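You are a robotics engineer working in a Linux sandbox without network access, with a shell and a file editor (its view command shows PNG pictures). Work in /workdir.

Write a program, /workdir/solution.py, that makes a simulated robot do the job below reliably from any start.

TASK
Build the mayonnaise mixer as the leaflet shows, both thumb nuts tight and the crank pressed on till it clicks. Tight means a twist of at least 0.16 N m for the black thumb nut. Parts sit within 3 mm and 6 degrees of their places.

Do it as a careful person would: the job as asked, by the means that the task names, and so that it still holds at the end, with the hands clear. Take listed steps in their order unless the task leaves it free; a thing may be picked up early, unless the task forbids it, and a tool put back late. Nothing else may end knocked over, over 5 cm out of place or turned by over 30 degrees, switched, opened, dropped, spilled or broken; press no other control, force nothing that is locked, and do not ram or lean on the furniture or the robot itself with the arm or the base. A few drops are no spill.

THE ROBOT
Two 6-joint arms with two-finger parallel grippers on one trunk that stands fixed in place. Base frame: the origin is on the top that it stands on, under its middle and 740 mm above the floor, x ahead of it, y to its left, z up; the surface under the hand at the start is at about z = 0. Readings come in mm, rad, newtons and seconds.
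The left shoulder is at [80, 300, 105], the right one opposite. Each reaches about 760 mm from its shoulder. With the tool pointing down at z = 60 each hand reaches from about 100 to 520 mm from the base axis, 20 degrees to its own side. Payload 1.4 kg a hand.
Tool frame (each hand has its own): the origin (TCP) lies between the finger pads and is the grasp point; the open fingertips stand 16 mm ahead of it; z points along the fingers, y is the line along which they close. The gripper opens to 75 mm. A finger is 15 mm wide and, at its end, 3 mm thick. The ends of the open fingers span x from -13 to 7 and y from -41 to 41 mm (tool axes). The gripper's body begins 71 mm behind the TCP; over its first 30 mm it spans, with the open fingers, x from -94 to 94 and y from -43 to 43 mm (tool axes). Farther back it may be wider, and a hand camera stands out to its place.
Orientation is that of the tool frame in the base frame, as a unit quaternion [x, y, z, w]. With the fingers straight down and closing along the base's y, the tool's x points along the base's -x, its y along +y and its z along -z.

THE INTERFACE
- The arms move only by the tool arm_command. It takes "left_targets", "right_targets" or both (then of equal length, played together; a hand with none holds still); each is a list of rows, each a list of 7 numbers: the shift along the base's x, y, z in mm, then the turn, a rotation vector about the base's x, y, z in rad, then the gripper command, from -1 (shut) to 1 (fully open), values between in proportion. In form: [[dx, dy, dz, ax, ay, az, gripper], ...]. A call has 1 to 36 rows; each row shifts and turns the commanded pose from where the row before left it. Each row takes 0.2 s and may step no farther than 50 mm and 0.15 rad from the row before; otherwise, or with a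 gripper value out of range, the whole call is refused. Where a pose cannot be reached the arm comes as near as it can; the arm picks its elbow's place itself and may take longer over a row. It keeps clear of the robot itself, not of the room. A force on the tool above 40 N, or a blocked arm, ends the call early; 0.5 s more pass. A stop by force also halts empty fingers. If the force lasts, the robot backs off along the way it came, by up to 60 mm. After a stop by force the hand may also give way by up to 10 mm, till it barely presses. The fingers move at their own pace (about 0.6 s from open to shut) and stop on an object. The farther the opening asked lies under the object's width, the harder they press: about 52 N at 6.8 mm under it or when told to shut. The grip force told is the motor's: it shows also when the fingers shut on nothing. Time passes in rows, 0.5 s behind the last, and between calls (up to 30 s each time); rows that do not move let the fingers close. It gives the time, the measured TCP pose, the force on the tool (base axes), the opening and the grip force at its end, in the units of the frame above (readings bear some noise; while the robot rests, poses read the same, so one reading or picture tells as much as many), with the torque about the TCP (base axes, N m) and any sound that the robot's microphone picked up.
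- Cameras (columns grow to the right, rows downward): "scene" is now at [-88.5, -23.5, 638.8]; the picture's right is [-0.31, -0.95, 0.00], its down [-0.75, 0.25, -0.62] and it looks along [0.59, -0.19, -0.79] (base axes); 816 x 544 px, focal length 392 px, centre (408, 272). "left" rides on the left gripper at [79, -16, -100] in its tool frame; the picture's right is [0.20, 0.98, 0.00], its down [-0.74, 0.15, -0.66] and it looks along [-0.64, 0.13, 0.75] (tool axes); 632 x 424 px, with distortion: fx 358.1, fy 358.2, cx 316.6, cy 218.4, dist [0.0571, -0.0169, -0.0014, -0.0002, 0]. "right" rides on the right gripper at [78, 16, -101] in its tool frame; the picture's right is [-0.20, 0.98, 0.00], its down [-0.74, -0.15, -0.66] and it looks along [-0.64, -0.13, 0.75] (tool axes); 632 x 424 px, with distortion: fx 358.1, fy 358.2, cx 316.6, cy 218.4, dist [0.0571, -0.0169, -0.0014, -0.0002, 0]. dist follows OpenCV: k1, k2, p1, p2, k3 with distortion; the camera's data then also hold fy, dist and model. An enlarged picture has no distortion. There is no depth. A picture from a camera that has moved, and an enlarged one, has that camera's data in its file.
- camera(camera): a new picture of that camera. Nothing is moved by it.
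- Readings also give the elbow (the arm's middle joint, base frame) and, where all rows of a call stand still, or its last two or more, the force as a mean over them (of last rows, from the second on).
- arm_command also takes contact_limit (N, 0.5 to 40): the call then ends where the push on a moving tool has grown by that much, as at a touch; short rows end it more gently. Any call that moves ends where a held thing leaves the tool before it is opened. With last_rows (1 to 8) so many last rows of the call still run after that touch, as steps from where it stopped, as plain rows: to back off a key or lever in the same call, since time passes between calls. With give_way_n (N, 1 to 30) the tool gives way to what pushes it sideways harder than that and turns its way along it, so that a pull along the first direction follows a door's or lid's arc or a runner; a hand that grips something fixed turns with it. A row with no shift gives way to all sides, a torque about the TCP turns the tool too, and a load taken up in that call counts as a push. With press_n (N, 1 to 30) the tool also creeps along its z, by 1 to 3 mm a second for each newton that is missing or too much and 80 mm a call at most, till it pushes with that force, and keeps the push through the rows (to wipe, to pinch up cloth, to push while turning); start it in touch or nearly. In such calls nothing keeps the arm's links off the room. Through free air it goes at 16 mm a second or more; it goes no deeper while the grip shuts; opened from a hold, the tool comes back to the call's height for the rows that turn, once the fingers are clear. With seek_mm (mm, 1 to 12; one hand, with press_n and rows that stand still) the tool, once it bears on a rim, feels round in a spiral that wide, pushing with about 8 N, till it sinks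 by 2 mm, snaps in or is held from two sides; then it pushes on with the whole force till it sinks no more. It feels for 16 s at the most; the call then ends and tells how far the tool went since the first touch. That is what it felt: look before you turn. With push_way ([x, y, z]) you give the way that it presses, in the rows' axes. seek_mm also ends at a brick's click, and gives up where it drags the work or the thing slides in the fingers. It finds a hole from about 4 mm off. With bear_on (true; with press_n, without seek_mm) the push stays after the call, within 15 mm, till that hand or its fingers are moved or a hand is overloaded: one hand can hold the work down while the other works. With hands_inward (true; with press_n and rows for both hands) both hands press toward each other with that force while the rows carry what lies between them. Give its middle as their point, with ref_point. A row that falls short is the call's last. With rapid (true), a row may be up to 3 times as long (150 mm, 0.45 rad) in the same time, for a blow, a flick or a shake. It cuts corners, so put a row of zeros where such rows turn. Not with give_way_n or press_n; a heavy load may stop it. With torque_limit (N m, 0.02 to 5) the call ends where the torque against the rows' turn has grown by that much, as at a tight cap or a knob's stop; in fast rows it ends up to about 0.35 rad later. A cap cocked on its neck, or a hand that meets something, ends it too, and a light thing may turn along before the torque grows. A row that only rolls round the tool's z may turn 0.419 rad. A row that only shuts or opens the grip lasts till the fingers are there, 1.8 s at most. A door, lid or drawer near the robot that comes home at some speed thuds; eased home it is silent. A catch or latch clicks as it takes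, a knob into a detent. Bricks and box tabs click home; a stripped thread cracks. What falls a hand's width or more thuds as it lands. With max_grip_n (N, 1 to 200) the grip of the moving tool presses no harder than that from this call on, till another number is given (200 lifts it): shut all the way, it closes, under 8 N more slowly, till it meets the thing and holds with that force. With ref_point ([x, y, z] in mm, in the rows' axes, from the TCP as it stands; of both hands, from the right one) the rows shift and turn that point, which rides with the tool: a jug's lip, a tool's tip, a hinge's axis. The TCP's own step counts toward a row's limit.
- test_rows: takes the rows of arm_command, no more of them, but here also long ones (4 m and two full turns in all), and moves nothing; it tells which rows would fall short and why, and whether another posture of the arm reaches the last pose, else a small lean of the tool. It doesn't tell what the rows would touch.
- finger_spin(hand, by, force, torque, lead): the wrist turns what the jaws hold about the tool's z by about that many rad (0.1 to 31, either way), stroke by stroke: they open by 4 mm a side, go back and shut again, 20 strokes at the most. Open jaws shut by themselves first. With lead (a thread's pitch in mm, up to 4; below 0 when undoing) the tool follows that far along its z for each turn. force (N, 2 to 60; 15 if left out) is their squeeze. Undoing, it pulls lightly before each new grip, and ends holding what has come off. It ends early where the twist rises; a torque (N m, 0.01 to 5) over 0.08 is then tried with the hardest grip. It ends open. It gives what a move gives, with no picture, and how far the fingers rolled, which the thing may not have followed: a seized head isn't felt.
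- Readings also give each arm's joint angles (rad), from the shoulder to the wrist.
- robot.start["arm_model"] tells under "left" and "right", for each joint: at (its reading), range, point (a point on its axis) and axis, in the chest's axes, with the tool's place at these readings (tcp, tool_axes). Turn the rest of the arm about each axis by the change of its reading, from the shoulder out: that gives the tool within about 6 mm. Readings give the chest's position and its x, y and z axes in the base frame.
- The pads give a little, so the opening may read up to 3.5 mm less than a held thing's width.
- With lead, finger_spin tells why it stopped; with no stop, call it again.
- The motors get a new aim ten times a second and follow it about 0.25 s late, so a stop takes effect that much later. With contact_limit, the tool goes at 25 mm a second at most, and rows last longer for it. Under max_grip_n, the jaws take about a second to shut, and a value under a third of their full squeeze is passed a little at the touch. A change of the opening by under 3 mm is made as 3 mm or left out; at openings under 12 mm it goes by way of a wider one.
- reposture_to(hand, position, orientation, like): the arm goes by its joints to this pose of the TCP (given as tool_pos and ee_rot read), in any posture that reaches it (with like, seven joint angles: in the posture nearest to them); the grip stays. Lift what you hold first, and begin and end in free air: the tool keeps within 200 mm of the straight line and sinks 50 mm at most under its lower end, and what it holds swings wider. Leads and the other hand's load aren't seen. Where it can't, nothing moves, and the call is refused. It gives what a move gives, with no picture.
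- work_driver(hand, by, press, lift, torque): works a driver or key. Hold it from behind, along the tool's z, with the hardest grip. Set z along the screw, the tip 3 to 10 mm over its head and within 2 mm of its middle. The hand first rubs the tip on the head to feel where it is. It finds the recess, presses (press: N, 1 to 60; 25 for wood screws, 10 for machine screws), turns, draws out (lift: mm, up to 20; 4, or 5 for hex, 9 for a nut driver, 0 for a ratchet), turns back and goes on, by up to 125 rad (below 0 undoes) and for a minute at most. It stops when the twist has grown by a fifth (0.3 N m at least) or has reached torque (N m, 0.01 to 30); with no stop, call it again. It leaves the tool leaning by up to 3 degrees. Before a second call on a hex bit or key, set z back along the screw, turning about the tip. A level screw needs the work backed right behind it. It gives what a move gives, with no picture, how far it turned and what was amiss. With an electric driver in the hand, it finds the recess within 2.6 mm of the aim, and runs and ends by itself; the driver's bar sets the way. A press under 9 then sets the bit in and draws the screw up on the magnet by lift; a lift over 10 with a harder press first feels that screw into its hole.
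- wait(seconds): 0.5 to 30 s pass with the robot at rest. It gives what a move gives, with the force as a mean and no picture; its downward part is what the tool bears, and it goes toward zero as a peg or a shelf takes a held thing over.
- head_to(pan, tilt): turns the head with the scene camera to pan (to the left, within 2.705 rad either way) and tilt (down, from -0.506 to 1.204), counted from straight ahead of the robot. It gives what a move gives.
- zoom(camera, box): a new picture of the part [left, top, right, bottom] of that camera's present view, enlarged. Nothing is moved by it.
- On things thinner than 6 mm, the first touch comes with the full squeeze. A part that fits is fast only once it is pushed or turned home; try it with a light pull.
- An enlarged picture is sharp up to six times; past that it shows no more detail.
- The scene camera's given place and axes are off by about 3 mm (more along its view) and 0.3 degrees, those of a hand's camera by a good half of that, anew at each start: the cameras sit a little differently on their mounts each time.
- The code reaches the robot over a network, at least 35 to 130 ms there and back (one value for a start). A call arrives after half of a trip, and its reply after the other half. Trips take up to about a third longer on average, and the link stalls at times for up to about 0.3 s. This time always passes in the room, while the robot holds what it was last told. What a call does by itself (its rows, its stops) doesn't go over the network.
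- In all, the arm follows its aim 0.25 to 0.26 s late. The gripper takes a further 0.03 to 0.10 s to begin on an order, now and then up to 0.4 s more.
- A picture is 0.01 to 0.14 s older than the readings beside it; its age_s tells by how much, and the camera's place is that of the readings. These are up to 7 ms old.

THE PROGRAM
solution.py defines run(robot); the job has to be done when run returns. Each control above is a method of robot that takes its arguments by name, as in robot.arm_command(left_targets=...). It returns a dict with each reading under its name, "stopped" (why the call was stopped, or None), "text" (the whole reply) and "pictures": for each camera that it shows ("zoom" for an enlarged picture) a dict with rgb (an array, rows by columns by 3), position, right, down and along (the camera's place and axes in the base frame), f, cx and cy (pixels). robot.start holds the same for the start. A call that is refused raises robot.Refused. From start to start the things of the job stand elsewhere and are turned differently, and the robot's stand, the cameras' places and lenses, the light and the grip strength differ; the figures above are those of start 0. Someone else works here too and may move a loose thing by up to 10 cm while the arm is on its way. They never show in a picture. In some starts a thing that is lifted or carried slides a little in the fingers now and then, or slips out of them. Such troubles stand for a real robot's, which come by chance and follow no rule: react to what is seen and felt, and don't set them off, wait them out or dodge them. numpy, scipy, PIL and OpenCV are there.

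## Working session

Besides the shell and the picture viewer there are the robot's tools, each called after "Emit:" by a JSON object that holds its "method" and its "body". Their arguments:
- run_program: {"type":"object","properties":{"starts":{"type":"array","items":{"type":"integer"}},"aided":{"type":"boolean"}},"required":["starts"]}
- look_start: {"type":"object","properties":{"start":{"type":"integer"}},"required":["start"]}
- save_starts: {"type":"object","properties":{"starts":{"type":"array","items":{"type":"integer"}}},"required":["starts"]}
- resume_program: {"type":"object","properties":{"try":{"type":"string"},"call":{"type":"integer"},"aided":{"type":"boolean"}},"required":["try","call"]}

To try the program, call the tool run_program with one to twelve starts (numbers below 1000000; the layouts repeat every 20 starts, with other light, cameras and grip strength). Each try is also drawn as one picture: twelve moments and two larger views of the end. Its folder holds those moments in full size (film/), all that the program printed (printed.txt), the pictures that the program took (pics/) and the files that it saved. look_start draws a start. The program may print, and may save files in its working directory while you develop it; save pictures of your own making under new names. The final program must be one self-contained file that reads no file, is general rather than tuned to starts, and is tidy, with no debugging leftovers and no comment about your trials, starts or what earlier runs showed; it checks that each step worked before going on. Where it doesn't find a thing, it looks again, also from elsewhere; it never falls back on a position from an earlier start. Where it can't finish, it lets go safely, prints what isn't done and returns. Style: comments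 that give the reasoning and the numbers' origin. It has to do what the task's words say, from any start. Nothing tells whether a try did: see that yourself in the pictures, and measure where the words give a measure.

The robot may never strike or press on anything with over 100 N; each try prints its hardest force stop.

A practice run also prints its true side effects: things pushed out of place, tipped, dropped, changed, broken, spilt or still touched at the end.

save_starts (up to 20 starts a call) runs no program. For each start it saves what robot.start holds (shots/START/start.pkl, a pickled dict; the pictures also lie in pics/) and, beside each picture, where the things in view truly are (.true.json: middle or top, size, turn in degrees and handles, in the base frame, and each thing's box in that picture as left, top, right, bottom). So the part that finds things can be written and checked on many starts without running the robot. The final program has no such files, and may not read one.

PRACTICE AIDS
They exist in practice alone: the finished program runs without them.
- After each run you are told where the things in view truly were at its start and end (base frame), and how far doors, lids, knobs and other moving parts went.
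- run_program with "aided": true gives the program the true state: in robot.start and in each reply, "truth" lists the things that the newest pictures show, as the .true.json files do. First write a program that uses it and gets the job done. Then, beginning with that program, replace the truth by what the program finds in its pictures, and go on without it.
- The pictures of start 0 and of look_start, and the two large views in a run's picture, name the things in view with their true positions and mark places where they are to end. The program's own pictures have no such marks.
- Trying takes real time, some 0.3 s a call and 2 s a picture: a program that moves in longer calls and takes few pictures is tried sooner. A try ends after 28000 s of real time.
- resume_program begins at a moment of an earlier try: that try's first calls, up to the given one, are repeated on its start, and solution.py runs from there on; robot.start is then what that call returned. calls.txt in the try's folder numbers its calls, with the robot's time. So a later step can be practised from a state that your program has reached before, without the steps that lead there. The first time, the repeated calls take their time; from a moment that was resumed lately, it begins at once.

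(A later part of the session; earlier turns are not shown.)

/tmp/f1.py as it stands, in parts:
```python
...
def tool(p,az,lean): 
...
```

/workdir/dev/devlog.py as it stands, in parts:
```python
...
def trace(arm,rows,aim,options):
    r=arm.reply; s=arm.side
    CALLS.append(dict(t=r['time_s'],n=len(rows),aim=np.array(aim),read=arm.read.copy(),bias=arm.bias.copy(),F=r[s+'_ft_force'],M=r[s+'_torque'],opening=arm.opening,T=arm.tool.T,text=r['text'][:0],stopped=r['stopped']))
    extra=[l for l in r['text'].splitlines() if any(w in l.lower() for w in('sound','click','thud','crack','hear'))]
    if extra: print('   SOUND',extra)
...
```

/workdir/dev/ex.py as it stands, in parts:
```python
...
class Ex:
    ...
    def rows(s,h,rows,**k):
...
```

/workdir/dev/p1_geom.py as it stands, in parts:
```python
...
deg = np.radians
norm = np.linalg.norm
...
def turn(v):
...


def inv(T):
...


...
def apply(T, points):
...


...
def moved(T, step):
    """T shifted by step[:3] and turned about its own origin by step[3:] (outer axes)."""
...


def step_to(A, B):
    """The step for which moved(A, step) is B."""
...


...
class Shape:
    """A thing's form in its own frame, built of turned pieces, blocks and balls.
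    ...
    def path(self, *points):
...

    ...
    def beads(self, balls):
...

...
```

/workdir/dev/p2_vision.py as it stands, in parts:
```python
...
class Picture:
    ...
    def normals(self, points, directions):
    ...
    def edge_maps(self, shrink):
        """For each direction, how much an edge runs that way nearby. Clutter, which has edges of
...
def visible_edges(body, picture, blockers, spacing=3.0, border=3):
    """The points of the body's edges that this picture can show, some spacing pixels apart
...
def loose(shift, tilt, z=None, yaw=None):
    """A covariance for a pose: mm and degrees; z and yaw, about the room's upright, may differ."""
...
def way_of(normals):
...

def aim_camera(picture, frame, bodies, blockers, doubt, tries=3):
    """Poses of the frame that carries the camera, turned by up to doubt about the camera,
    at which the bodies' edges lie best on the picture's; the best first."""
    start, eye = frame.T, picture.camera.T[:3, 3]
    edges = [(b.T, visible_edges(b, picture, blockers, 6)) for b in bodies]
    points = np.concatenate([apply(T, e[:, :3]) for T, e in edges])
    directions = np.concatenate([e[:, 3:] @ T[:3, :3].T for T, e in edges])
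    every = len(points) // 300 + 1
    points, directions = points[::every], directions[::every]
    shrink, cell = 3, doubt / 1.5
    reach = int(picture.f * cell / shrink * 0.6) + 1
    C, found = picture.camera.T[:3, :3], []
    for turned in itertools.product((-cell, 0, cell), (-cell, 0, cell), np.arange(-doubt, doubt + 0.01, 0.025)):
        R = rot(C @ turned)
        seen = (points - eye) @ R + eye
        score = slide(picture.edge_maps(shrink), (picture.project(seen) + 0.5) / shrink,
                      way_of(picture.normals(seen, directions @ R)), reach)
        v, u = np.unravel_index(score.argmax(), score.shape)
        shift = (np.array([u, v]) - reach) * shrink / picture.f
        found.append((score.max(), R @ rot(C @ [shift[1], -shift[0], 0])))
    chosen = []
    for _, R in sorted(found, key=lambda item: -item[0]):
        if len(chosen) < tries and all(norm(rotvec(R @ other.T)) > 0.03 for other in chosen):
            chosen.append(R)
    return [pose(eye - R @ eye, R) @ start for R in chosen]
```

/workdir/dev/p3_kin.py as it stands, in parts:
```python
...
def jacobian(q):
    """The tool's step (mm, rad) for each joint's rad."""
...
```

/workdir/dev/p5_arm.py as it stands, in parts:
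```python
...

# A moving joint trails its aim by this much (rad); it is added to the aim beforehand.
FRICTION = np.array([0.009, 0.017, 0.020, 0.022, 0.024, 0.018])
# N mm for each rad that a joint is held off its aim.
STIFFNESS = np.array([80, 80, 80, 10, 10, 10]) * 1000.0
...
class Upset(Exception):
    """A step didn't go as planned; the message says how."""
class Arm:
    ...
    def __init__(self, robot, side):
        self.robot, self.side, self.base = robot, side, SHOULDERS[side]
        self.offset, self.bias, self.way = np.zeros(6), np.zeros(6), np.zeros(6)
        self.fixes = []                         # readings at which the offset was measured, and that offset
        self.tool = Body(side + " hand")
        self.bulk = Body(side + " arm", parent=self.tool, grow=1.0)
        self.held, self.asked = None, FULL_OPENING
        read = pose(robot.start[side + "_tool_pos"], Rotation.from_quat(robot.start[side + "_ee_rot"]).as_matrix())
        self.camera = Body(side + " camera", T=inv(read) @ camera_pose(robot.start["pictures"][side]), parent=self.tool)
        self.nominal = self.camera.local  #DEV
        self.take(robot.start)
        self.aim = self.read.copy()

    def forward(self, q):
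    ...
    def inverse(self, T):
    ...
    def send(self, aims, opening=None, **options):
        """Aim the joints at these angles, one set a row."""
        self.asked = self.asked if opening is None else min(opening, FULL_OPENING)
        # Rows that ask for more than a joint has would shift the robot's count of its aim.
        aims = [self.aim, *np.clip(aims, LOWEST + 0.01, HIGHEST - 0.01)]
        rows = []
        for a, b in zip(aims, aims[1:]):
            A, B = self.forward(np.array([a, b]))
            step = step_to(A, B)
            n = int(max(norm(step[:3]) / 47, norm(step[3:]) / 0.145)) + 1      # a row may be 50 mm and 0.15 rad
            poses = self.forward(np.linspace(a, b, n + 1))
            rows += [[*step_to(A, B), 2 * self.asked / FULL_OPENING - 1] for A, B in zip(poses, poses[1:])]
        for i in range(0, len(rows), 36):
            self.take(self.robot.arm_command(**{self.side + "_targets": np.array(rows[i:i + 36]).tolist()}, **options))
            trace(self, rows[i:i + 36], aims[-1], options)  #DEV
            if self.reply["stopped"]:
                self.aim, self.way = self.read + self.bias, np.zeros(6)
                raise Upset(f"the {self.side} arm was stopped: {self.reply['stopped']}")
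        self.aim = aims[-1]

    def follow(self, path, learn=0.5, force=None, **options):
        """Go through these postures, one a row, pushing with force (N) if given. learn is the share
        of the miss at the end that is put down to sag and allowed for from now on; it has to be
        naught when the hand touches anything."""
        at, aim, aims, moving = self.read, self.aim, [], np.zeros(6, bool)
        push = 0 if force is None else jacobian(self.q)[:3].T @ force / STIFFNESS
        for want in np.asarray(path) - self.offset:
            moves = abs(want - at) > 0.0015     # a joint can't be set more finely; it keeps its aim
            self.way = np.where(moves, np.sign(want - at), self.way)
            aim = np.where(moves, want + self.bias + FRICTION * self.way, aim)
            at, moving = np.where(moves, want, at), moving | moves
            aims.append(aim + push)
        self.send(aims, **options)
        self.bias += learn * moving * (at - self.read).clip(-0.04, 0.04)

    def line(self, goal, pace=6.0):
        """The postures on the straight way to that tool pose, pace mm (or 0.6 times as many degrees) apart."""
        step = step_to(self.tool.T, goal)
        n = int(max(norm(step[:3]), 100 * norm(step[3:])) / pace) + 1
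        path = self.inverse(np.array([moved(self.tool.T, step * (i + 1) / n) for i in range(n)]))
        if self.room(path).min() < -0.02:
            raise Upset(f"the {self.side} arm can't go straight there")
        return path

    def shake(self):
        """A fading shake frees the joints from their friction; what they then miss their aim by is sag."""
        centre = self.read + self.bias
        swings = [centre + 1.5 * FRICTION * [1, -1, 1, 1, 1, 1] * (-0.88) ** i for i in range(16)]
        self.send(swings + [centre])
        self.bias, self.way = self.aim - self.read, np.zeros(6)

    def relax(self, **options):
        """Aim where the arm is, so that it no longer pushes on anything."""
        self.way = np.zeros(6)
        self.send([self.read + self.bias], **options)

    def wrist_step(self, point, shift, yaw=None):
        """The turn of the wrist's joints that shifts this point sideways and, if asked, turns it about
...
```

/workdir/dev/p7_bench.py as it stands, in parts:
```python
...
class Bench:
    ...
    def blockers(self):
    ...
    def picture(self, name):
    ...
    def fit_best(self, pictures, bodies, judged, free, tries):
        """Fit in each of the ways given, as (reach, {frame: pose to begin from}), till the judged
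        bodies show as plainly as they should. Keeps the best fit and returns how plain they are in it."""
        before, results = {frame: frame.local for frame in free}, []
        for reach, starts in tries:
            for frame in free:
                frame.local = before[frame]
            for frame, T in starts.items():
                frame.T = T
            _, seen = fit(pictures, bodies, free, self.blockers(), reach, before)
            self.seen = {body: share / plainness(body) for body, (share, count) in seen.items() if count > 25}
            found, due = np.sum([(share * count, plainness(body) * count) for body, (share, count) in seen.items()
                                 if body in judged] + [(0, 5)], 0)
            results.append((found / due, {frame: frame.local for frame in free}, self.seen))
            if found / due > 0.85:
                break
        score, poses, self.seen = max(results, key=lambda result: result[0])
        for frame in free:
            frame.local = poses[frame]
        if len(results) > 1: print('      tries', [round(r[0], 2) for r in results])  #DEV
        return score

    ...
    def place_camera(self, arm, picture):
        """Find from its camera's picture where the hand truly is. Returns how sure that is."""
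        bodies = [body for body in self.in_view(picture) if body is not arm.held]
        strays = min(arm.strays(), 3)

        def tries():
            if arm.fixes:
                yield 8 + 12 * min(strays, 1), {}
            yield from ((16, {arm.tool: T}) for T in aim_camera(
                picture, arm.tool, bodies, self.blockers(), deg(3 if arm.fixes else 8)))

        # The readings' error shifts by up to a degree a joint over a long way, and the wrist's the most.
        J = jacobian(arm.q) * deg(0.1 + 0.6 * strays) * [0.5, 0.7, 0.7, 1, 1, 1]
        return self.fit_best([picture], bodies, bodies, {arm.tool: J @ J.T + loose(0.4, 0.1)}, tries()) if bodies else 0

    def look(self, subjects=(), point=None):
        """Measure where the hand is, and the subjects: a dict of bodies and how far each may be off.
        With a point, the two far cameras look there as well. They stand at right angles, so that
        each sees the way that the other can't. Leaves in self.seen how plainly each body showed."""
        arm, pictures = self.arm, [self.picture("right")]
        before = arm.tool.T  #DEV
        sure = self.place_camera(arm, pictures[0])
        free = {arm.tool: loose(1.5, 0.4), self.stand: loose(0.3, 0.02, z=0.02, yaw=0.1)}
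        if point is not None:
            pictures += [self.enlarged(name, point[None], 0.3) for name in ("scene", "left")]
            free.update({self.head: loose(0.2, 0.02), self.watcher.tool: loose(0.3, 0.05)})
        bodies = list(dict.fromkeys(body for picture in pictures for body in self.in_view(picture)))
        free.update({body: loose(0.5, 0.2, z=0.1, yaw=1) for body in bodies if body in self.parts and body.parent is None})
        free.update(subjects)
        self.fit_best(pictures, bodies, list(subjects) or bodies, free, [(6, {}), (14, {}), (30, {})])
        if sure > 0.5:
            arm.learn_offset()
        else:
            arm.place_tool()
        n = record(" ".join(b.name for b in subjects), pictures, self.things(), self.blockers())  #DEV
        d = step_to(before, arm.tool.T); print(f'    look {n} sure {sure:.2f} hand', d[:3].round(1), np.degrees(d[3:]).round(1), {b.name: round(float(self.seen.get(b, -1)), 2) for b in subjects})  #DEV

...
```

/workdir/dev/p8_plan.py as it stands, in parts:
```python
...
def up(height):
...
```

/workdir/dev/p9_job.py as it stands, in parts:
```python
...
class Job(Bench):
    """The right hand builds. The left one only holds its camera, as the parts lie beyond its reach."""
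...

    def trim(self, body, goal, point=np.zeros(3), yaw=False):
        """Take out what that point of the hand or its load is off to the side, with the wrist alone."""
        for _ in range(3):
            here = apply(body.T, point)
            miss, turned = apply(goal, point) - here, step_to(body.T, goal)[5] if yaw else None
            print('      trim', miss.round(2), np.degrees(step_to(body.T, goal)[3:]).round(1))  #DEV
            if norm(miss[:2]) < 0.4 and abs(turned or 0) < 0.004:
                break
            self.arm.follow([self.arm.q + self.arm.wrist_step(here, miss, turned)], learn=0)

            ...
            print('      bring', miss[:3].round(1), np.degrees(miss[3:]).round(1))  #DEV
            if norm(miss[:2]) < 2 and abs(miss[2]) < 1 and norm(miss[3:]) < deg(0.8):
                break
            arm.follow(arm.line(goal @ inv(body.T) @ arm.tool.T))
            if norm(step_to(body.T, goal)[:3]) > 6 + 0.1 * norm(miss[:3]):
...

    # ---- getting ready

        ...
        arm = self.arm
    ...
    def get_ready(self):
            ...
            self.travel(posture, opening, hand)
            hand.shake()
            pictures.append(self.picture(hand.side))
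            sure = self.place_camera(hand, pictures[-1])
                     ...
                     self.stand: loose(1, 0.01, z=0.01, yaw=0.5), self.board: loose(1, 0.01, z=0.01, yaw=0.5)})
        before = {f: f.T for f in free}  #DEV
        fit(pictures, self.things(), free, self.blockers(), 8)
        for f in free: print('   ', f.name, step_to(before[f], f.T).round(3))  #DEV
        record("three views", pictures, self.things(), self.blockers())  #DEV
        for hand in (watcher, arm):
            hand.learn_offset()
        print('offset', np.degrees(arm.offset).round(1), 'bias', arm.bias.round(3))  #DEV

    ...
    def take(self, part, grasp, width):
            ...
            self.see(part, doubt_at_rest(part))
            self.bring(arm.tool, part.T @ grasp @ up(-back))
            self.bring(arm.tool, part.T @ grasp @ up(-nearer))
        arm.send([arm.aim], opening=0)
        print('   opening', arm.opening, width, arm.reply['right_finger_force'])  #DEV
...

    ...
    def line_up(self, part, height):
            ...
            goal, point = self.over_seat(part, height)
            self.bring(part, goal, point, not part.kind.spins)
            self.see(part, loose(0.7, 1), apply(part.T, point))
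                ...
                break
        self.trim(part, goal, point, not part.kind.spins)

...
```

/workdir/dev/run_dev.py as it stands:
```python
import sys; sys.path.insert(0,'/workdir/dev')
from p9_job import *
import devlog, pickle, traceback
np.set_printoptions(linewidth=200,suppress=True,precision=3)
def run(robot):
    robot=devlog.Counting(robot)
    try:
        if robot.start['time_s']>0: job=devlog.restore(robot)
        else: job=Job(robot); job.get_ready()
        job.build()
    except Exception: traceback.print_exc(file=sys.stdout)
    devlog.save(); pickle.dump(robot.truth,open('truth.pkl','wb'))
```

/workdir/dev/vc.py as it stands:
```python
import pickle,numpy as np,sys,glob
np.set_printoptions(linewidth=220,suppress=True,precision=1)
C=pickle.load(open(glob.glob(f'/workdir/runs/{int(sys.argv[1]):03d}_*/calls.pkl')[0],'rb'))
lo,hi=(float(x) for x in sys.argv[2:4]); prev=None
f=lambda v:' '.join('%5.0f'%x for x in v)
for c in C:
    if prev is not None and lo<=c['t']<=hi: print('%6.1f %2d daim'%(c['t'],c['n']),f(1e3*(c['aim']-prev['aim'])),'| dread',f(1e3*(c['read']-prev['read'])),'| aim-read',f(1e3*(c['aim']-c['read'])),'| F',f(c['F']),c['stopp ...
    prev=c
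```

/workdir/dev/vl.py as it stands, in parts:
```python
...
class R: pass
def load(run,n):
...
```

```bash
cd /workdir; python - <<'E'
s=open('dev/p2_vision.py').read()
a=s.index("def aim_camera(")
s=s[:a]+'''def aim_camera(picture, frame, bodies, blockers, doubt, tries=4):
    """Poses of the frame that carries the camera, drawn from the covariance doubt, at which the
    bodies' edges lie best on the picture's; the best first."""
    start, camera, rng = frame.T, inv(frame.T) @ picture.camera.T, np.random.default_rng(0)
    edges = [(b.T, visible_edges(b, picture, blockers, 6)) for b in bodies]
    points = np.concatenate([apply(T, e[:, :3]) for T, e in edges])
    directions = np.concatenate([e[:, 3:] @ T[:3, :3].T for T, e in edges])
    if len(points) < 20:
        return []
    every, shrink = len(points) // 250 + 1, 3
    points, layers = points[::every], way_of(picture.normals(points, directions))[::every]
    maps = np.pad(picture.edge_maps(shrink), ((0, 0), (20, 20), (20, 20)))
    counts = np.bincount(layers)
    weights = 1 / (counts + 0.5 * counts.mean())[layers]

    def aimed(T, reach):
        """Each drawn pose is also turned about the camera, which only slides the picture."""
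        C = T @ camera
        p = apply(inv(C), points)
        uv = (picture.centre + picture.f * p[:, :2] / np.maximum(p[:, 2:], 1) + 0.5) // shrink + 20
        u, v = uv.clip(10, np.array(maps.shape[:0:-1]) - 11).astype(int).T[:, :, None, None]
        shifts = np.arange(-reach, reach + 1)
        score = np.tensordot(weights, maps[layers[:, None, None], v + shifts[:, None], u + shifts], 1)
        v, u = shifts[list(np.unravel_index(score.argmax(), score.shape))] * shrink / picture.f
        return score.max(), C @ turn([v, -u, 0]) @ inv(camera)

    found, centres = [], [start]
    for spread, count, reach in ((1.2, 500, 8), (0.4, 40, 3), (0.15, 30, 2)):
        found += [aimed(moved(T, step), reach) for T in centres
                  for step in spread * rng.multivariate_normal(np.zeros(6), doubt, count)]
        centres = []
        for _, T in sorted(found, key=lambda item: -item[0]):
            if len(centres) < 8 and all(norm(step_to(T, other) * [1, 1, 1, 200, 200, 200]) > 8 for other in centres):
                centres.append(T)
    return centres[:tries]
'''
open('dev/p2_vision.py','w').write(s)
s=open('dev/p7_bench.py').read()
a=s.index("        strays = min(arm.strays(), 3)"); b=s.index("    def look(")
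s=s[:a]+'''        # The readings' error is 2 to 6 degrees at first. Over a long way it shifts by a degree a joint.
        strays = min(arm.strays(), 4)
        J = jacobian(arm.q) * deg(0.15 + 0.6 * strays) * [0.7, 0.7, 0.7, 1, 1, 1]
        doubt = J @ J.T + loose(0.5 + 1.5 * min(strays, 2), 0.1)

        def tries():
            if strays < 0.5:
                yield 8 + 12 * strays, {}
            yield from ((10, {arm.tool: T}) for T in aim_camera(picture, arm.tool, bodies, self.blockers(), doubt + loose(2, 0.5)))

        return self.fit_best([picture], bodies, bodies, {arm.tool: doubt}, tries()) if bodies else 0

'''+s[b:]
s=s.replace("        before, results = {frame: frame.local for frame in free}, []\n        for reach, starts in tries:","        before = {frame: frame.local for frame in free}\n        results = [(0, before, {})]\n        for reach, starts in tries:")
s=s.replace("if len(results) > 1: print('      tries', [round(r[0], 2) for r in results])","if len(results) > 2: print('      tries', [round(float(r[0]), 2) for r in results[1:]])")
s=s.replace("np.degrees(d[3:]).round(1), {b.name","'offset', np.degrees(arm.offset).round(1), {b.name")
open('dev/p7_bench.py','w').write(s)

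s=open('dev/p5_arm.py').read()
s=s.replace('''# A moving joint trails its aim by this much (rad); it is added to the aim beforehand.
FRICTION = np.array([0.009, 0.017, 0.020, 0.022, 0.024, 0.018])''','''# A moving joint trails its aim by about this much (rad); it is added to the aim beforehand.
FRICTION = np.array([0.008, 0.019, 0.015, 0.024, 0.019, 0.016])''')
s=s.replace('''        self.offset, self.bias, self.way = np.zeros(6), np.zeros(6), np.zeros(6)
''','''        self.offset = np.zeros(6)
        self.lags = np.array([-FRICTION, FRICTION])     # aim less reading, going down and going up
''')
s=s.replace("self.aim, self.way = self.read + self.bias, np.zeros(6)","self.aim = self.read + self.lags.mean(0)")
a=s.index("    def follow("); b=s.index("    def line(")
s=s[:a]+'''    def follow(self, path, learn=0.5, force=None, rest=2, **options):
        """Go through these postures, one a row, pushing with force (N) if given, and rest for some rows.
        Friction and sag change with posture and load, so the share learn of each joint's miss at the
        end is allowed for from now on; it has to be naught when the hand touches anything."""
        at, aim, aims, lag, way = self.read, self.aim, [], np.zeros(6), np.zeros(6)
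        push = 0 if force is None else jacobian(self.q)[:3].T @ force / STIFFNESS
        for want in np.asarray(path) - self.offset:
            moves = abs(want - at) > 0.002      # a joint can't be set more finely; it keeps its aim
            way = np.where(moves, np.sign(want - at), way)
            aim = np.where(moves, want + np.where(way > 0, self.lags[1], self.lags[0]), aim)
            at = np.where(moves, want, at)
            aims.append(aim + push)
        self.send(aims + aims[-1:] * rest, **options)
        self.lags += learn * np.array([way < 0, way > 0]) * (at - self.read).clip(-0.03, 0.03)

'''+s[b:]
a=s.index("    def shake("); b=s.index("    def relax(")
s=s[:a]+s[b:]
s=s.replace('''        self.way = np.zeros(6)
        self.send([self.read + self.bias], **options)''','''        self.send([self.read + self.lags.mean(0)], **options)''')
s=s.replace("at, aim, aims, lag, way = self.read, self.aim, [], np.zeros(6), np.zeros(6)","at, aim, aims, way = self.read, self.aim, [], np.zeros(6)")
open('dev/p5_arm.py','w').write(s)
s=open('dev/devlog.py').read()
s=s.replace("bias=arm.bias.copy()","lags=arm.lags.copy()")
open('dev/devlog.py','w').write(s)

s=open('dev/p9_job.py').read()
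s=s.replace("            hand.shake()\n","").replace(", 'bias', arm.bias.round(3))",")")
s=s.replace("        for f in free: print('   ', f.name, step_to(before[f], f.T).round(3))  #DEV\n","").replace("        before = {f: f.T for f in free}  #DEV\n","")
a=s.index("    def trim("); b=s.index("    # ---- getting ready")
s=s[:a]+'''    def trim(self, body, goal, tolerance, point=np.zeros(3), yaw=False):
        """Take out what that point of the hand or its load is off to the side, with the wrist alone."""
        for _ in range(6):
            here = apply(body.T, point)
            miss, turned = apply(goal, point) - here, step_to(body.T, goal)[5] if yaw else None
            print('      trim', miss.round(1), np.degrees(step_to(body.T, goal)[3:]).round(1))  #DEV
            if norm(miss[:2]) < tolerance and 100 * abs(turned or 0) < tolerance:
                break
            self.arm.follow([self.arm.q + 0.8 * self.arm.wrist_step(here, miss, turned)], learn=0.3)

    def bring(self, body, goal, tolerance=2.0, point=np.zeros(3), yaw=False):
        """Bring the hand or its load to that pose, through free air."""
        arm = self.arm
        for _ in range(4):
            miss = step_to(body.T, goal)
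            print('      bring', miss[:3].round(1), np.degrees(miss[3:]).round(1))  #DEV
            if norm(miss[:2]) < 2.5 and abs(miss[2]) < max(tolerance, 1.5) and norm(miss[3:]) < deg(1.5):
                break
            arm.follow(arm.line(goal @ inv(body.T) @ arm.tool.T))
            if norm(step_to(body.T, goal)[:3]) > 11 + 0.1 * norm(miss[:3]):
                raise Upset("something is in the hand's way")
        self.trim(body, goal, tolerance, point, yaw)

'''+s[b:]
s=s.replace('''            self.bring(arm.tool, part.T @ grasp @ up(-back))
            self.bring(arm.tool, part.T @ grasp @ up(-nearer))
''','''            self.bring(arm.tool, part.T @ grasp @ up(-back), 3)
            self.bring(arm.tool, part.T @ grasp @ up(-nearer), 3 if nearer else 1.5)
''')
s=s.replace("self.bring(part, goal, point, not part.kind.spins)","self.bring(part, goal, 1, point, not part.kind.spins)").replace("self.trim(part, goal, point, not part.kind.spins)","self.trim(part, goal, 0.6, point, not part.kind.spins)")
open('dev/p9_job.py','w').write(s)
E
cat > /tmp/t8.py <<'E'
import sys; sys.path.insert(0,'/workdir/dev')
from vl import *
import time
rng=np.random.default_rng(1)
for run,n,i in ((12,3,0),(11,4,0),(12,2,2)):
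    d,allb,bodies,arms,pics=load(run,n); pic=pics[i]
    r=R(); r.start=pickle.load(open('/workdir/shots/3/start.pkl','rb')); b=Job(r); arm=b.arm
    b.things=lambda:bodies; arm.tool.T=pic.camera.T@inv(arm.camera.local); pic.camera=arm.camera
    arm.read=arm.inverse(arm.tool.T); arm.bulk.shape=Shape().beads(arms[0].shape.balls); T0=arm.tool.T
    arm.fixes=[(arm.read+.8,0)]
    for k in range(6):
        arm.tool.T=T0 if k==0 else moved(arm.forward(arm.read+deg(rng.normal(0,1.,6))),np.r_[rng.normal(0,4,3),0,0,0]); e0=step_to(T0,arm.tool.T)
        t=time.time(); s=b.place_camera(arm,pic); e=step_to(T0,arm.tool.T)
        if k==0: T0=arm.tool.T
        print(run,n,round(s,2),e0[:3].round(),np.degrees(e0[3:]).round(1),'->',e[:3].round(1),np.degrees(e[3:]).round(1),round(time.time()-t,1))
E
python /tmp/t8.py
```

```text
12 3 0.94 [0. 0. 0.] [0. 0. 0.] -> [ 2.6 -1.  -0.3] [0.3 0.7 0.6] 0.4
12 3 0.97 [-1.  7. -5.] [-0.8 -1.3 -1. ] -> [ 1.6 -0.3 -0.3] [0.1 0.3 0. ] 0.3
12 3 0.97 [-0.  4. -3.] [-0.3 -0.9  0.2] -> [ 2.5 -0.8 -0.6] [0.3 0.5 0.2] 0.3
12 3 0.94 [ -8. -14.   2.] [-0.7 -1.7 -2.8] -> [-1.5 -0.   0.1] [ 0.  -0.4 -0.1] 0.3
12 3 0.96 [-2. -2. -2.] [-1.1  1.9 -0.2] -> [ 1.   0.  -0.1] [-0.   0.3  0. ] 0.3
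12 3 0.93 [-4. -5. 11.] [ 1.2 -1.3  0. ] -> [ 0.1 -0.2 -0.1] [0.1 0.  0.1] 0.3
11 4 1.19 [0. 0. 0.] [ 0.  0. -0.] -> [0.3 0.  0.1] [-0.   0.2  0. ] 0.3
11 4 1.18 [-4.  1. -0.] [-0.6 -0.5 -0.6] -> [-0.  0. -0.] [-0. -0. -0.] 0.3
11 4 1.18 [-9.  8. -0.] [1.  0.3 1.6] -> [-0.1 -0.  -0. ] [ 0. -0.  0.] 0.3
11 4 1.19 [ 8. -5. -1.] [-1.1 -0.9  0.1] -> [0.1 0.  0. ] [-0.  0. -0.] 0.3
11 4 1.19 [ 0. -9. -5.] [-1.3  1.3  0.7] -> [ 0.1 -0.   0. ] [0. 0. 0.] 0.3
11 4 1.19 [-2. -1. 20.] [ 0.4 -2.2  0.5] -> [0. 0. 0.] [-0.  0. -0.] 0.3
12 2 0.98 [0. 0. 0.] [0. 0. 0.] -> [ 0.   0.1 -0.1] [-0. -0. -0.] 0.5
12 2 0.99 [ 3. -1. -4.] [-1.4  0.8  2.8] -> [-0.  0. -0.] [-0. -0. -0.] 0.4
12 2 0.99 [-2. -2. -7.] [-0.3  0.1 -1. ] -> [-0.   0.1 -0. ] [-0. -0. -0.] 0.4
12 2 0.99 [5. 7. 1.] [ 0.1 -0.8  1. ] -> [-0.   0.1  0. ] [-0.  0. -0.] 0.4
12 2 0.99 [-2. 18. -6.] [1.4 0.9 3.3] -> [-0.   0.1 -0. ] [-0. -0. -0.] 0.5
12 2 0.99 [-0. -4.  1.] [ 0.1 -0.9 -1.6] -> [-0.  0.  0.] [-0. -0. -0.] 0.4
```

```bash
cd /workdir; cp dev/run_dev.py solution.py
```

```text
(no output)
```

Emit:
{"method": "run_program", "body": {"starts": [3]}}

```text
start 3: the program ran to its end; ended at 356 s after 257 calls; force stops 0; side effects: none; picture: runs/015_start3/film.png
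truly, at the start (base frame, mm): mixer jar middle [424.0, 21.0, 65.0], turned -70.0 degrees; mixer bridge middle [499.0, -245.0, 26.0], turned -90.0 degrees; wire beater middle [290.0, 40.0, 76.0], turned -90.0 degrees; small gear middle [193.0, -406.0, 7.0], turned -84.0 degrees; wire beater middle [485.0, -96.0, 76.0], turned 31.0 degrees; small gear middle [271.0, -445.0, 19.0], turned 40.0 degrees; large gear middle [497.0, -410.0, 41.0], turned 131.0 degrees; gear strap middle [425.0, -245.0, 23.0], turned -90.0 degrees; oil funnel middle [435.0, -518.0, 49.0], turned 32.0 degrees; drip pin middle [500.0, -480.0, 50.0], turned -90.0 degrees; black thumb nut middle [207.0, -458.0, 8.0], turned -129.0 degrees; black thumb nut middle [410.0, -451.0, 20.0], turned 111.0 degrees; mixer crank middle [339.0, -489.0, 23.0], turned -76.0 degrees; red napkin middle [481.0, 226.0, 18.0], its own corners [[499.0, 219.0, 8.0], [533.0, 145.0, 10.0], [459.0, 111.0, 1.0], [379.0, 328.0, 1.0]], 33% lying open; blue peg tin middle [270.0, 290.0, 15.0], turned -90.0 degrees; clothes peg middle [260.0, 195.0, 6.0], turned -90.0 degrees
truly, at the end (base frame, mm): mixer jar middle [306.0, -234.0, 79.0], turned -110.0 degrees; mixer bridge middle [295.0, -255.0, 154.0], turned -90.0 degrees; wire beater middle [306.0, -254.0, 104.0], turned -135.0 degrees; small gear middle [193.0, -406.0, 7.0], turned -84.0 degrees; wire beater middle [306.0, -216.0, 104.0], turned 47.0 degrees; small gear middle [271.0, -445.0, 19.0], turned 40.0 degrees; large gear middle [497.0, -410.0, 41.0], turned 131.0 degrees; gear strap middle [425.0, -245.0, 23.0], turned -90.0 degrees; oil funnel middle [435.0, -518.0, 49.0], turned 32.0 degrees; drip pin middle [500.0, -480.0, 50.0], turned -90.0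 degrees; black thumb nut middle [207.0, -458.0, 8.0], turned -129.0 degrees; black thumb nut middle [410.0, -451.0, 20.0], turned 111.0 degrees; mixer crank middle [339.0, -489.0, 23.0], turned -76.0 degrees; mixer stand middle [305.0, -255.0, 100.0], turned -90.0 degrees; grey drying board middle [385.0, -255.0, 24.0], turned -90.0 degrees; red napkin middle [481.0, 226.0, 18.0], its own corners [[499.0, 219.0, 8.0], [533.0, 145.0, 10.0], [459.0, 111.0, 1.0], [379.0, 328.0, 1.0]], 33% lying open
0.5] [-0. -0.  0.]
      bring [ 1.8 -1.3 -0.5] [-0. -0.  0.]
      trim [ 1.8 -1.2 -0.5] [-0. -0.  0.]
      trim [ 0.3  0.2 -2.7] [0.2 0.5 0.2]
    look 32 sure 1.00 hand [-0.7  0.5 -0.9] offset [ 1.9  2.5  0.4  1.4  0.8 -2. ] {'right beater': 0.89, 'bridge': 1.01}
      part [-1.1  0.7 -0.8] [ 0.1  0.1 -0.2] at [ 302.4 -249.3  117. ]
    lined up? [ 1.2 -0.3 -1.8] [ 0.1  0.4 -0. ]
      bring [ 0.5 -0.1 -1.8] [ 0.1  0.4 -0. ]
      bring [-0.6  0.9  1.3] [ 0.1 -0.2  0.2]
      trim [-1.   0.8  1.3] [ 0.1 -0.2  0.2]
      trim [0.5 1.  1.3] [ 0.1 -0.8  0.1]
      trim [0.3 0.2 1.1] [-0.1 -0.7 -0.1]
    look 33 sure 1.00 hand [ 0.6 -1.1  1.5] offset [ 1.7  2.5  0.1  1.5  0.9 -2. ] {'right beater': 0.9, 'bridge': 1.02}
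      part [ 1.  -1.2  1.6] [-0.  -0.3 -0.3] at [ 303.4 -250.8  115.7]
    lined up? [-0.2  1.3 -0.4] [-0.  -0.5 -0. ]
      trim [-0.2  1.3 -0.4] [-0.  -0.5 -0. ]
      trim [-0.4  0.5 -1.2] [-0.1 -0.4 -0.1]
      trim [-0.4  0.5 -1.2] [-0.1 -0.4 -0.1]
      trim [-0.4  0.5 -1.2] [-0.1 -0.4 -0.1]
      trim [-0.4  0.5 -1.2] [-0.1 -0.4 -0.1]
      trim [-0.9  1.1 -1.1] [-0.2 -0.5  0. ]
      lower 12.2 [ 0.7 -0.4] [1.2, 0.9, 0.9]
      lower 7.6 [ 0.8 -0.1] [1.7, 1.8, 1.1]
      lower 0.9 [ 1.4 -0. ] [0.3, 0.2, 3.6]
      lower -0.3 [ 0.6 -0.1] [-2.7, 0.5, 6.6]
    look 34 sure 1.00 hand [ 0.1  0.8 -1.1] offset [ 2.3  2.3  0.6  1.   1.4 -1.6] {'right beater': 0.92, 'bridge': 1.01}
      part [ 0.2 -0.8  0.3] [-0.3  0.5 -0.4] at [ 303.3 -248.7  102.1]
   seated [-1.26  0.96  0.77  0.01  0.01  0.01]
== left small gear  call 254  t 348  real 388
   grasp [-2.  2. 27.] q [-0.67 -0.47  2.57  0.79  1.57 -0.01]
    look 35 sure 0.92 hand [ 4.1 13.9 -4.2] offset [5.2 1.7 0.6 2.1 0.6 1.9] {'left small gear': 0.99}
      part [0.3 0.6 0. ] [-0.1 -0.  -0.1] at [ 189.8 -401.     7.4]
      bring [-18.5 -15.5 -18. ] [ 0.4  2.4 -4. ]
Traceback (most recent call last):
  File "solution.py", line 10, in run
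    job.build()
    ~~~~~~~~~^^
  File "/workdir/dev/p9_job.py", line 211, in build
    self.build_in(part)
    ~~~~~~~~~~~~~^^^^^^
  File "/workdir/dev/p9_job.py", line 203, in build_in
    self.take(part, *plan[1:3])
    ~~~~~~~~~^^^^^^^^^^^^^^^^^^
  File "/workdir/dev/p9_job.py", line 109, in take
    self.bring(arm.tool, part.T @ grasp @ up(-back), 3)
    ~~~~~~~~~~^^^^^^^^^^^^^^^^^^^^^^^^^^^^^^^^^^^^^^^^^
  File "/workdir/dev/p9_job.py", line 46, in bring
    raise Upset("something is in the hand's way")
p5_arm.Upset: something is in the hand's way
```

```bash
cd /workdir; grep -v "trim\|^   [a-z ]* [01]\.[0-9]* \[" runs/015_start3/printed.txt | cut -c1-170 | head -120; python dev/vc.py 15 348 400
```

```text
camera [-0.714 -0.053 -3.133 -0.002  0.     0.001] [(np.float64(0.834621572161342), 108), (np.float64(0.766892141825116), 109)]
{'stand': array([  0.81, 920.  ]), "stand's foot": array([  0.67, 216.  ]), 'board': array([  0.75, 321.  ]), 'rack': array([  0.67, 510.  ]), 'leaflet': array([  0.76, 9
left 0.9913938854166552 [ 0.4  1.3 -1.1  4.  -0.7 -1.8]
right 0.9834394530615024 [ 2.6  1.6 -0.3  3.3 -0.4 -0.4]
offset [ 2.5  1.6 -0.3  3.3 -0.4 -0.4]
== jar  call 21  t 48  real 53
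   grasp [ 22. -46. 103.] q [ 0.63  0.65  1.01  1.08  1.55 -0.06]
    look 3 sure 1.15 hand [ 21.6 -18.1   7.6] offset [-0.2  5.6 -8.8  8.1  0.7 -3.2] {'jar': 1.51}
      part [-0.2  0.4 -0.1] [0.1 0.3 0. ] at [420.7  27.6  64.7]
      bring [-19.8  21.  -10. ] [2.  1.4 0.6]
      bring [-0.  -0.8  4.3] [ 0.5 -0.4  0.2]
      bring [-1.5  0.7  3.8] [ 0.1 -0.4  0.3]
      bring [ 0.6 -0.6 -0.1] [ 0.1  0.1 -0.2]
      bring [  7.5   5.2 -21.3] [ 0.1  0.1 -0.2]
      bring [ 0.5 -1.4 -2.4] [-0.1  0.2 -0.1]
    look 4 sure 1.14 hand [-1.  -1.9 -1.8] offset [-0.4  4.8 -7.   7.1  0.3 -3.6] {'jar': 1.34}
      part [ 0.2 -0.1 -0.1] [-0. -0. -0.] at [420.8  27.5  64.6]
      bring [ 1.5  0.4 -0.7] [-0.3  0.1 -0.4]
      bring [  8.1   5.9 -21. ] [-0.3  0.1 -0.4]
      bring [-0.   0.6 -2.1] [-0.2  0.2 -0.3]
      bring [-0.7  0.8  0.7] [0.1 0.  0.3]
   opening 4.6 3.4 51.7
    look 5 sure 1.09 hand [ 0.9  0.6 -0.5] offset [-0.4  5.1 -7.5  7.3  0.2 -3.8] {'jar': 1.26}
      part [ 1.2  1.2 -0.7] [0.6 0.4 0.2] at [417.4  22.3  74. ]
ZOOM [120.425  80.791] [131.295] [86.813] [{'position': array([440.7, 355. , 350.6]), 'right': array([0.775, 0.015, 0.631]), 'down': array([-0.63 ,  0.082,  0.772]), 'alo
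 [  0.011   0.083  -0.996 353.016]
 [  0.621   0.78    0.072 347.12 ]
 [  0.      0.      0.      1.   ]]
    look 6 sure 0.99 hand [ -3.4   5.8 -17.3] offset [ 1.7  2.9 -1.1  2.6  0.5 -1.9] {'jar': 1.17}
      part [ -3.5   7.8 -16.7] [1.2 0.1 0.4] at [ 293.5 -223.6   86.6]
      bring [ 9.6 -6.8  3.4] [-0.8 -1.1 -0. ]
      bring [ 1.9 -2.9  3.3] [-0.2 -0.7 -0.4]
      bring [-1.6  2.7 -2. ] [ 0.5  0.7 -0.2]
      bring [-1.  -0.3  2. ] [-0.1 -0.2  0.6]
    look 7 sure 1.00 hand [-0.6 -0.5 -1.4] offset [ 1.7  2.9 -0.8  2.5  0.7 -1.9] {'jar': 1.16}
      part [-0.9 -2.  -1.7] [-0.9  0.1 -0.1] at [ 299.6 -231.9   89.8]
    lined up? [2.6 2.9 0.2] [ 0.7 -0.2 -0. ]
      bring [2.6 2.9 0.2] [ 0.7 -0.2 -0. ]
      bring [-0.5  2.   2.9] [ 0.3 -0.4  0.1]
      bring [ 2.3 -0.6  1.5] [-0.2 -0.7 -0.2]
    look 8 sure 1.00 hand [ 0.2 -0.2  0. ] offset [ 1.4  2.9 -0.9  2.5  0.3 -1.9] {'jar': 1.21}
      part [ 0.2 -0.1  0.2] [ 0.  -0.1 -0.1] at [ 302.1 -229.3   89.6]
    lined up? [ 0.1 -0.3  0.4] [ 0.  -0.2 -0. ]
      lower 11.8 [-0.3  0.3] [1.5, 1.3, -0.6]
      lower 9.4 [ 0.9 -0.2] [2.0, -0.5, 0.3]
      lower 4.9 [0.4 0. ] [-0.4, -1.3, -0.1]
    look 9 sure 1.03 hand [-0.2 -0.1 -1. ] offset [ 1.5  2.7 -0.5  2.2  0.4 -1.9] {'jar': 1.17}
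      part [ 0.6 -0.1 -0.1] [-0.3  0.7  0. ] at [ 303.6 -229.3   78. ]
   seated [ 2.1   0.04  1.46 -0.01 -0.    1.06]
== bridge  call 72  t 114  real 126
   grasp [-17. -41.  27.] q [ 0.16  0.42  1.66  0.74  1.35 -0.59]
    look 10 sure 1.07 hand [-1.6  1.9  2.8] offset [ 1.   2.7 -2.9  4.1  0.2 -2.3] {'bridge': 1.06}
      part [ 0.3 -0.   0. ] [-0.1 -0.1 -0. ] at [ 496.  -238.9   26.1]
      bring [-1.9 -2.7 -6.2] [-0.4  1.8 -0.3]
      bring [-0.1  0.6  0.4] [-0.1  0.3 -0.1]
      bring [  6.2   6.8 -20.9] [-0.1  0.3 -0.1]
      bring [-2.4 -0.  -2.8] [-0.1  0.4  0.3]
    look 11 sure 1.12 hand [ 1.3 -2.8  1.6] offset [ 0.6  2.6 -3.1  4.2  0.2 -2.5] {'bridge': 1.08}
      part [ 0.1  0.3 -0.1] [-0. -0.  0.] at [ 496.1 -238.6   26. ]
      bring [-3.6  3.1 -4.4] [-0.1  0.6  0.5]
      bring [-1.1  0.4 -0.5] [-0.1  0.3  0.3]
      bring [  4.9   6.3 -20.8] [-0.1  0.3  0.3]
      bring [ 0.8 -1.  -1.2] [-0.2  0.3 -0. ]
   opening 19.1 20 51.5
    look 12 sure 1.18 hand [-0.2 -1.  -2.6] offset [ 0.5  2.9 -3.   4.1  0.2 -2.6] {'bridge': 1.11}
      part [ 0.3 -0.7 -3. ] [ 0.2 -0.1 -0.1] at [ 489.4 -239.4   33.1]
      tries [0.84, 0.91]
    look 13 sure 1.04 hand [ 1.  -1.2 -7.1] offset [ 0.8  2.2 -0.2  2.   0.5 -2.2] {'bridge': 0.91}
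      part [ 2.2 -1.4 -7.8] [-0.2 -0.2 -0.5] at [ 288.7 -248.9  210. ]
      bring [ 2.5 -0.6 -4.8] [ 0.1 -0.7  0.4]
      bring [4.3 0.9 1.7] [ 0.2 -0.9  0. ]
      bring [ 1.   0.4 -0.3] [-0.   0.   0.2]
    look 14 sure 1.03 hand [-1.2  1.2 -0.8] offset [ 1.1  2.1  0.   2.   0.4 -2.3] {'bridge': 1.05}
      part [-1.1  1.6 -1. ] [0.  0.4 0.3] at [ 289.2 -248.3  205. ]
    lined up? [ 1.9 -1.5  0. ] [-0.2 -0.2 -0.2]
      bring [ 1.9 -1.5  0. ] [-0.2 -0.2 -0.2]
    look 15 sure 1.03 hand [ 0.   1.2 -0.1] offset [ 1.2  2.2 -0.   1.9  0.1 -2.2] {'bridge': 1.05}
      part [-0.   1.4 -0.3] [0.3 0.2 0.1] at [ 290.7 -249.1  206.1]
    lined up? [ 0.5 -0.6 -1.2] [ 0.1  0.2 -0.4]
      lower 51.2 [0.2 1.1] [2.0, 0.4, 0.9]
      lower 48.7 [ 0.7 -0.6] [2.1, -0.4, 1.0]
      lower 47.3 [-0.9  0.5] [0.7, 0.6, 0.6]
      lower 44.9 [-0.6 -0.8] [1.7, -0.4, 1.2]
      lower 37.1 [-0.8  0.3] [1.3, 1.6, -0.8]
      lower 29.6 [ 0.2 -0.8] [1.7, -1.0, 1.1]
      lower 22.5 [0.2 0.5] [1.5, 1.4, 0.3]
      lower 15.2 [ 0.5 -0.3] [1.5, 0.4, 0.5]
      lower 8.3 [0.6 0.2] [1.9, 1.3, 0.2]
      lower 2.1 [ 0.8 -0.2] [1.5, 0.2, 0.2]
      lower -0.5 [1.1 0.7] [1.5, 1.9, 1.1]
    look 16 sure 0.87 hand [ 1.6 -0.3  0.2] offset [ 1.3  2.4 -0.2  1.8  0.4 -2.2] {'bridge': 1.07}
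      part [ 1.6 -0.6 -0.2] [ 0.6  0.5 -0.3] at [ 292.1 -250.6  152.9]
   seated [ 0.75 -0.79 -1.2   0.    0.01  0.01]
== left beater  call 121  t 183  real 197
   grasp [ -5.  -3. 131.] q [0.48 0.43 1.28 0.91 1.66 0.17]
    look 17 sure 1.06 hand [-2.3 -2.7 -0.6] offset [-0.1  3.3 -4.   5.3  0.1 -3.5] {'left beater': 1.11}
      part [ 0.9 -0.7 -0. ] [-0.3 -0.2  0.4] at [482.2 -90.7  75.2]
      bring [-0.5  3.1  0.2] [-0.2  0.3  0.2]
      bring [-1.2 -0.4 -2.1] [-0.   0.2 -0.1]
      bring [ 10.1   3.1 -21.8] [-0.   0.2 -0.1]
      bring [-3.5 -1.1 -5.6] [-0.4  0.9 -0.3]
      bring [-2.2  0.  -1.9] [-0.2  0.5  0. ]
    look 18 sure 1.09 hand [-1.2  1.6 -1.5] offset [ 0.2  3.5 -4.1  5.5 -0.  -3.6] {'left beater': 1.12}
      part [ 0.7 -0.3 -0. ] [ 0.  -0.1 -0.5] at [482.9 -91.1  75.1]
      bring [-0.6 -1.8 -0.4] [-0.   0.1 -0.8]
      bring [ 10.3   1.4 -19.3] [-0.   0.1 -0.8]
      bring [-0.2 -4.5 -0.6] [-0.3  0.1 -0.5]
      bring [-2.1 -1.4  0.4] [-0.3  0.3  0. ]
      bring [-0.9 -0.9  0.5] [-0.3  0.3  0.1]
   opening 6.4 8 52.2
    look 19 sure 1.09 hand [0.7 0.8 2.1] offset [ 0.2  3.4 -4.2  5.3 -0.  -3.5] {'left beater': 1.07}
      part [1.1 1.3 1.9] [ 0.4 -0.8  4. ] at [481.5 -92.3  94.6]
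    look 20 sure 0.99 hand [-1.4 -0.6 -2.9] offset [ 0.8  2.4 -1.1  3.2  0.3 -2.9] {'left beater': 1.03, 'bridge': 1.06}
      part [-2.8 -1.8 -4.4] [-0.9  1.6  0.6] at [ 301.7 -213.7  222.9]
      bring [ 3.8  3.2 -9.7] [ 1.  -1.6 -0. ]
      bring [0.4 0.3 0.7] [ 0.2 -0.1 -0.1]
    look 21 sure 0.98 hand [ 1.1 -0.6 -0.1] offset [ 0.6  2.5 -1.2  3.1  0.1 -3.2] {'left beater': 1.05, 'bridge': 1.06}
      part [ 0.6 -0.5 -0.2] [0.1 0.5 0.2] at [ 304.6 -212.2  212.2]
    lined up? [-0.   0.6  0.9] [ 0.1 -0.5 -0. ]
      lower 106.4 [ 0.5 -2.1] [1.4, -0.1, 2.5]
 353.9 27 daim  -805    23   429   -56   137   125 | dread  -740    28   298    43   102    90 | aim-read   -78   -26   118   -81    15    16 | F     1     0     1 
 356.3  8 daim   -80    45    -8    -9     0   -96 | dread   -42    16    -5    -7     3   -45 | aim-read  -116     3   115   -82    12   -35 | F    -0     1    -1 
```

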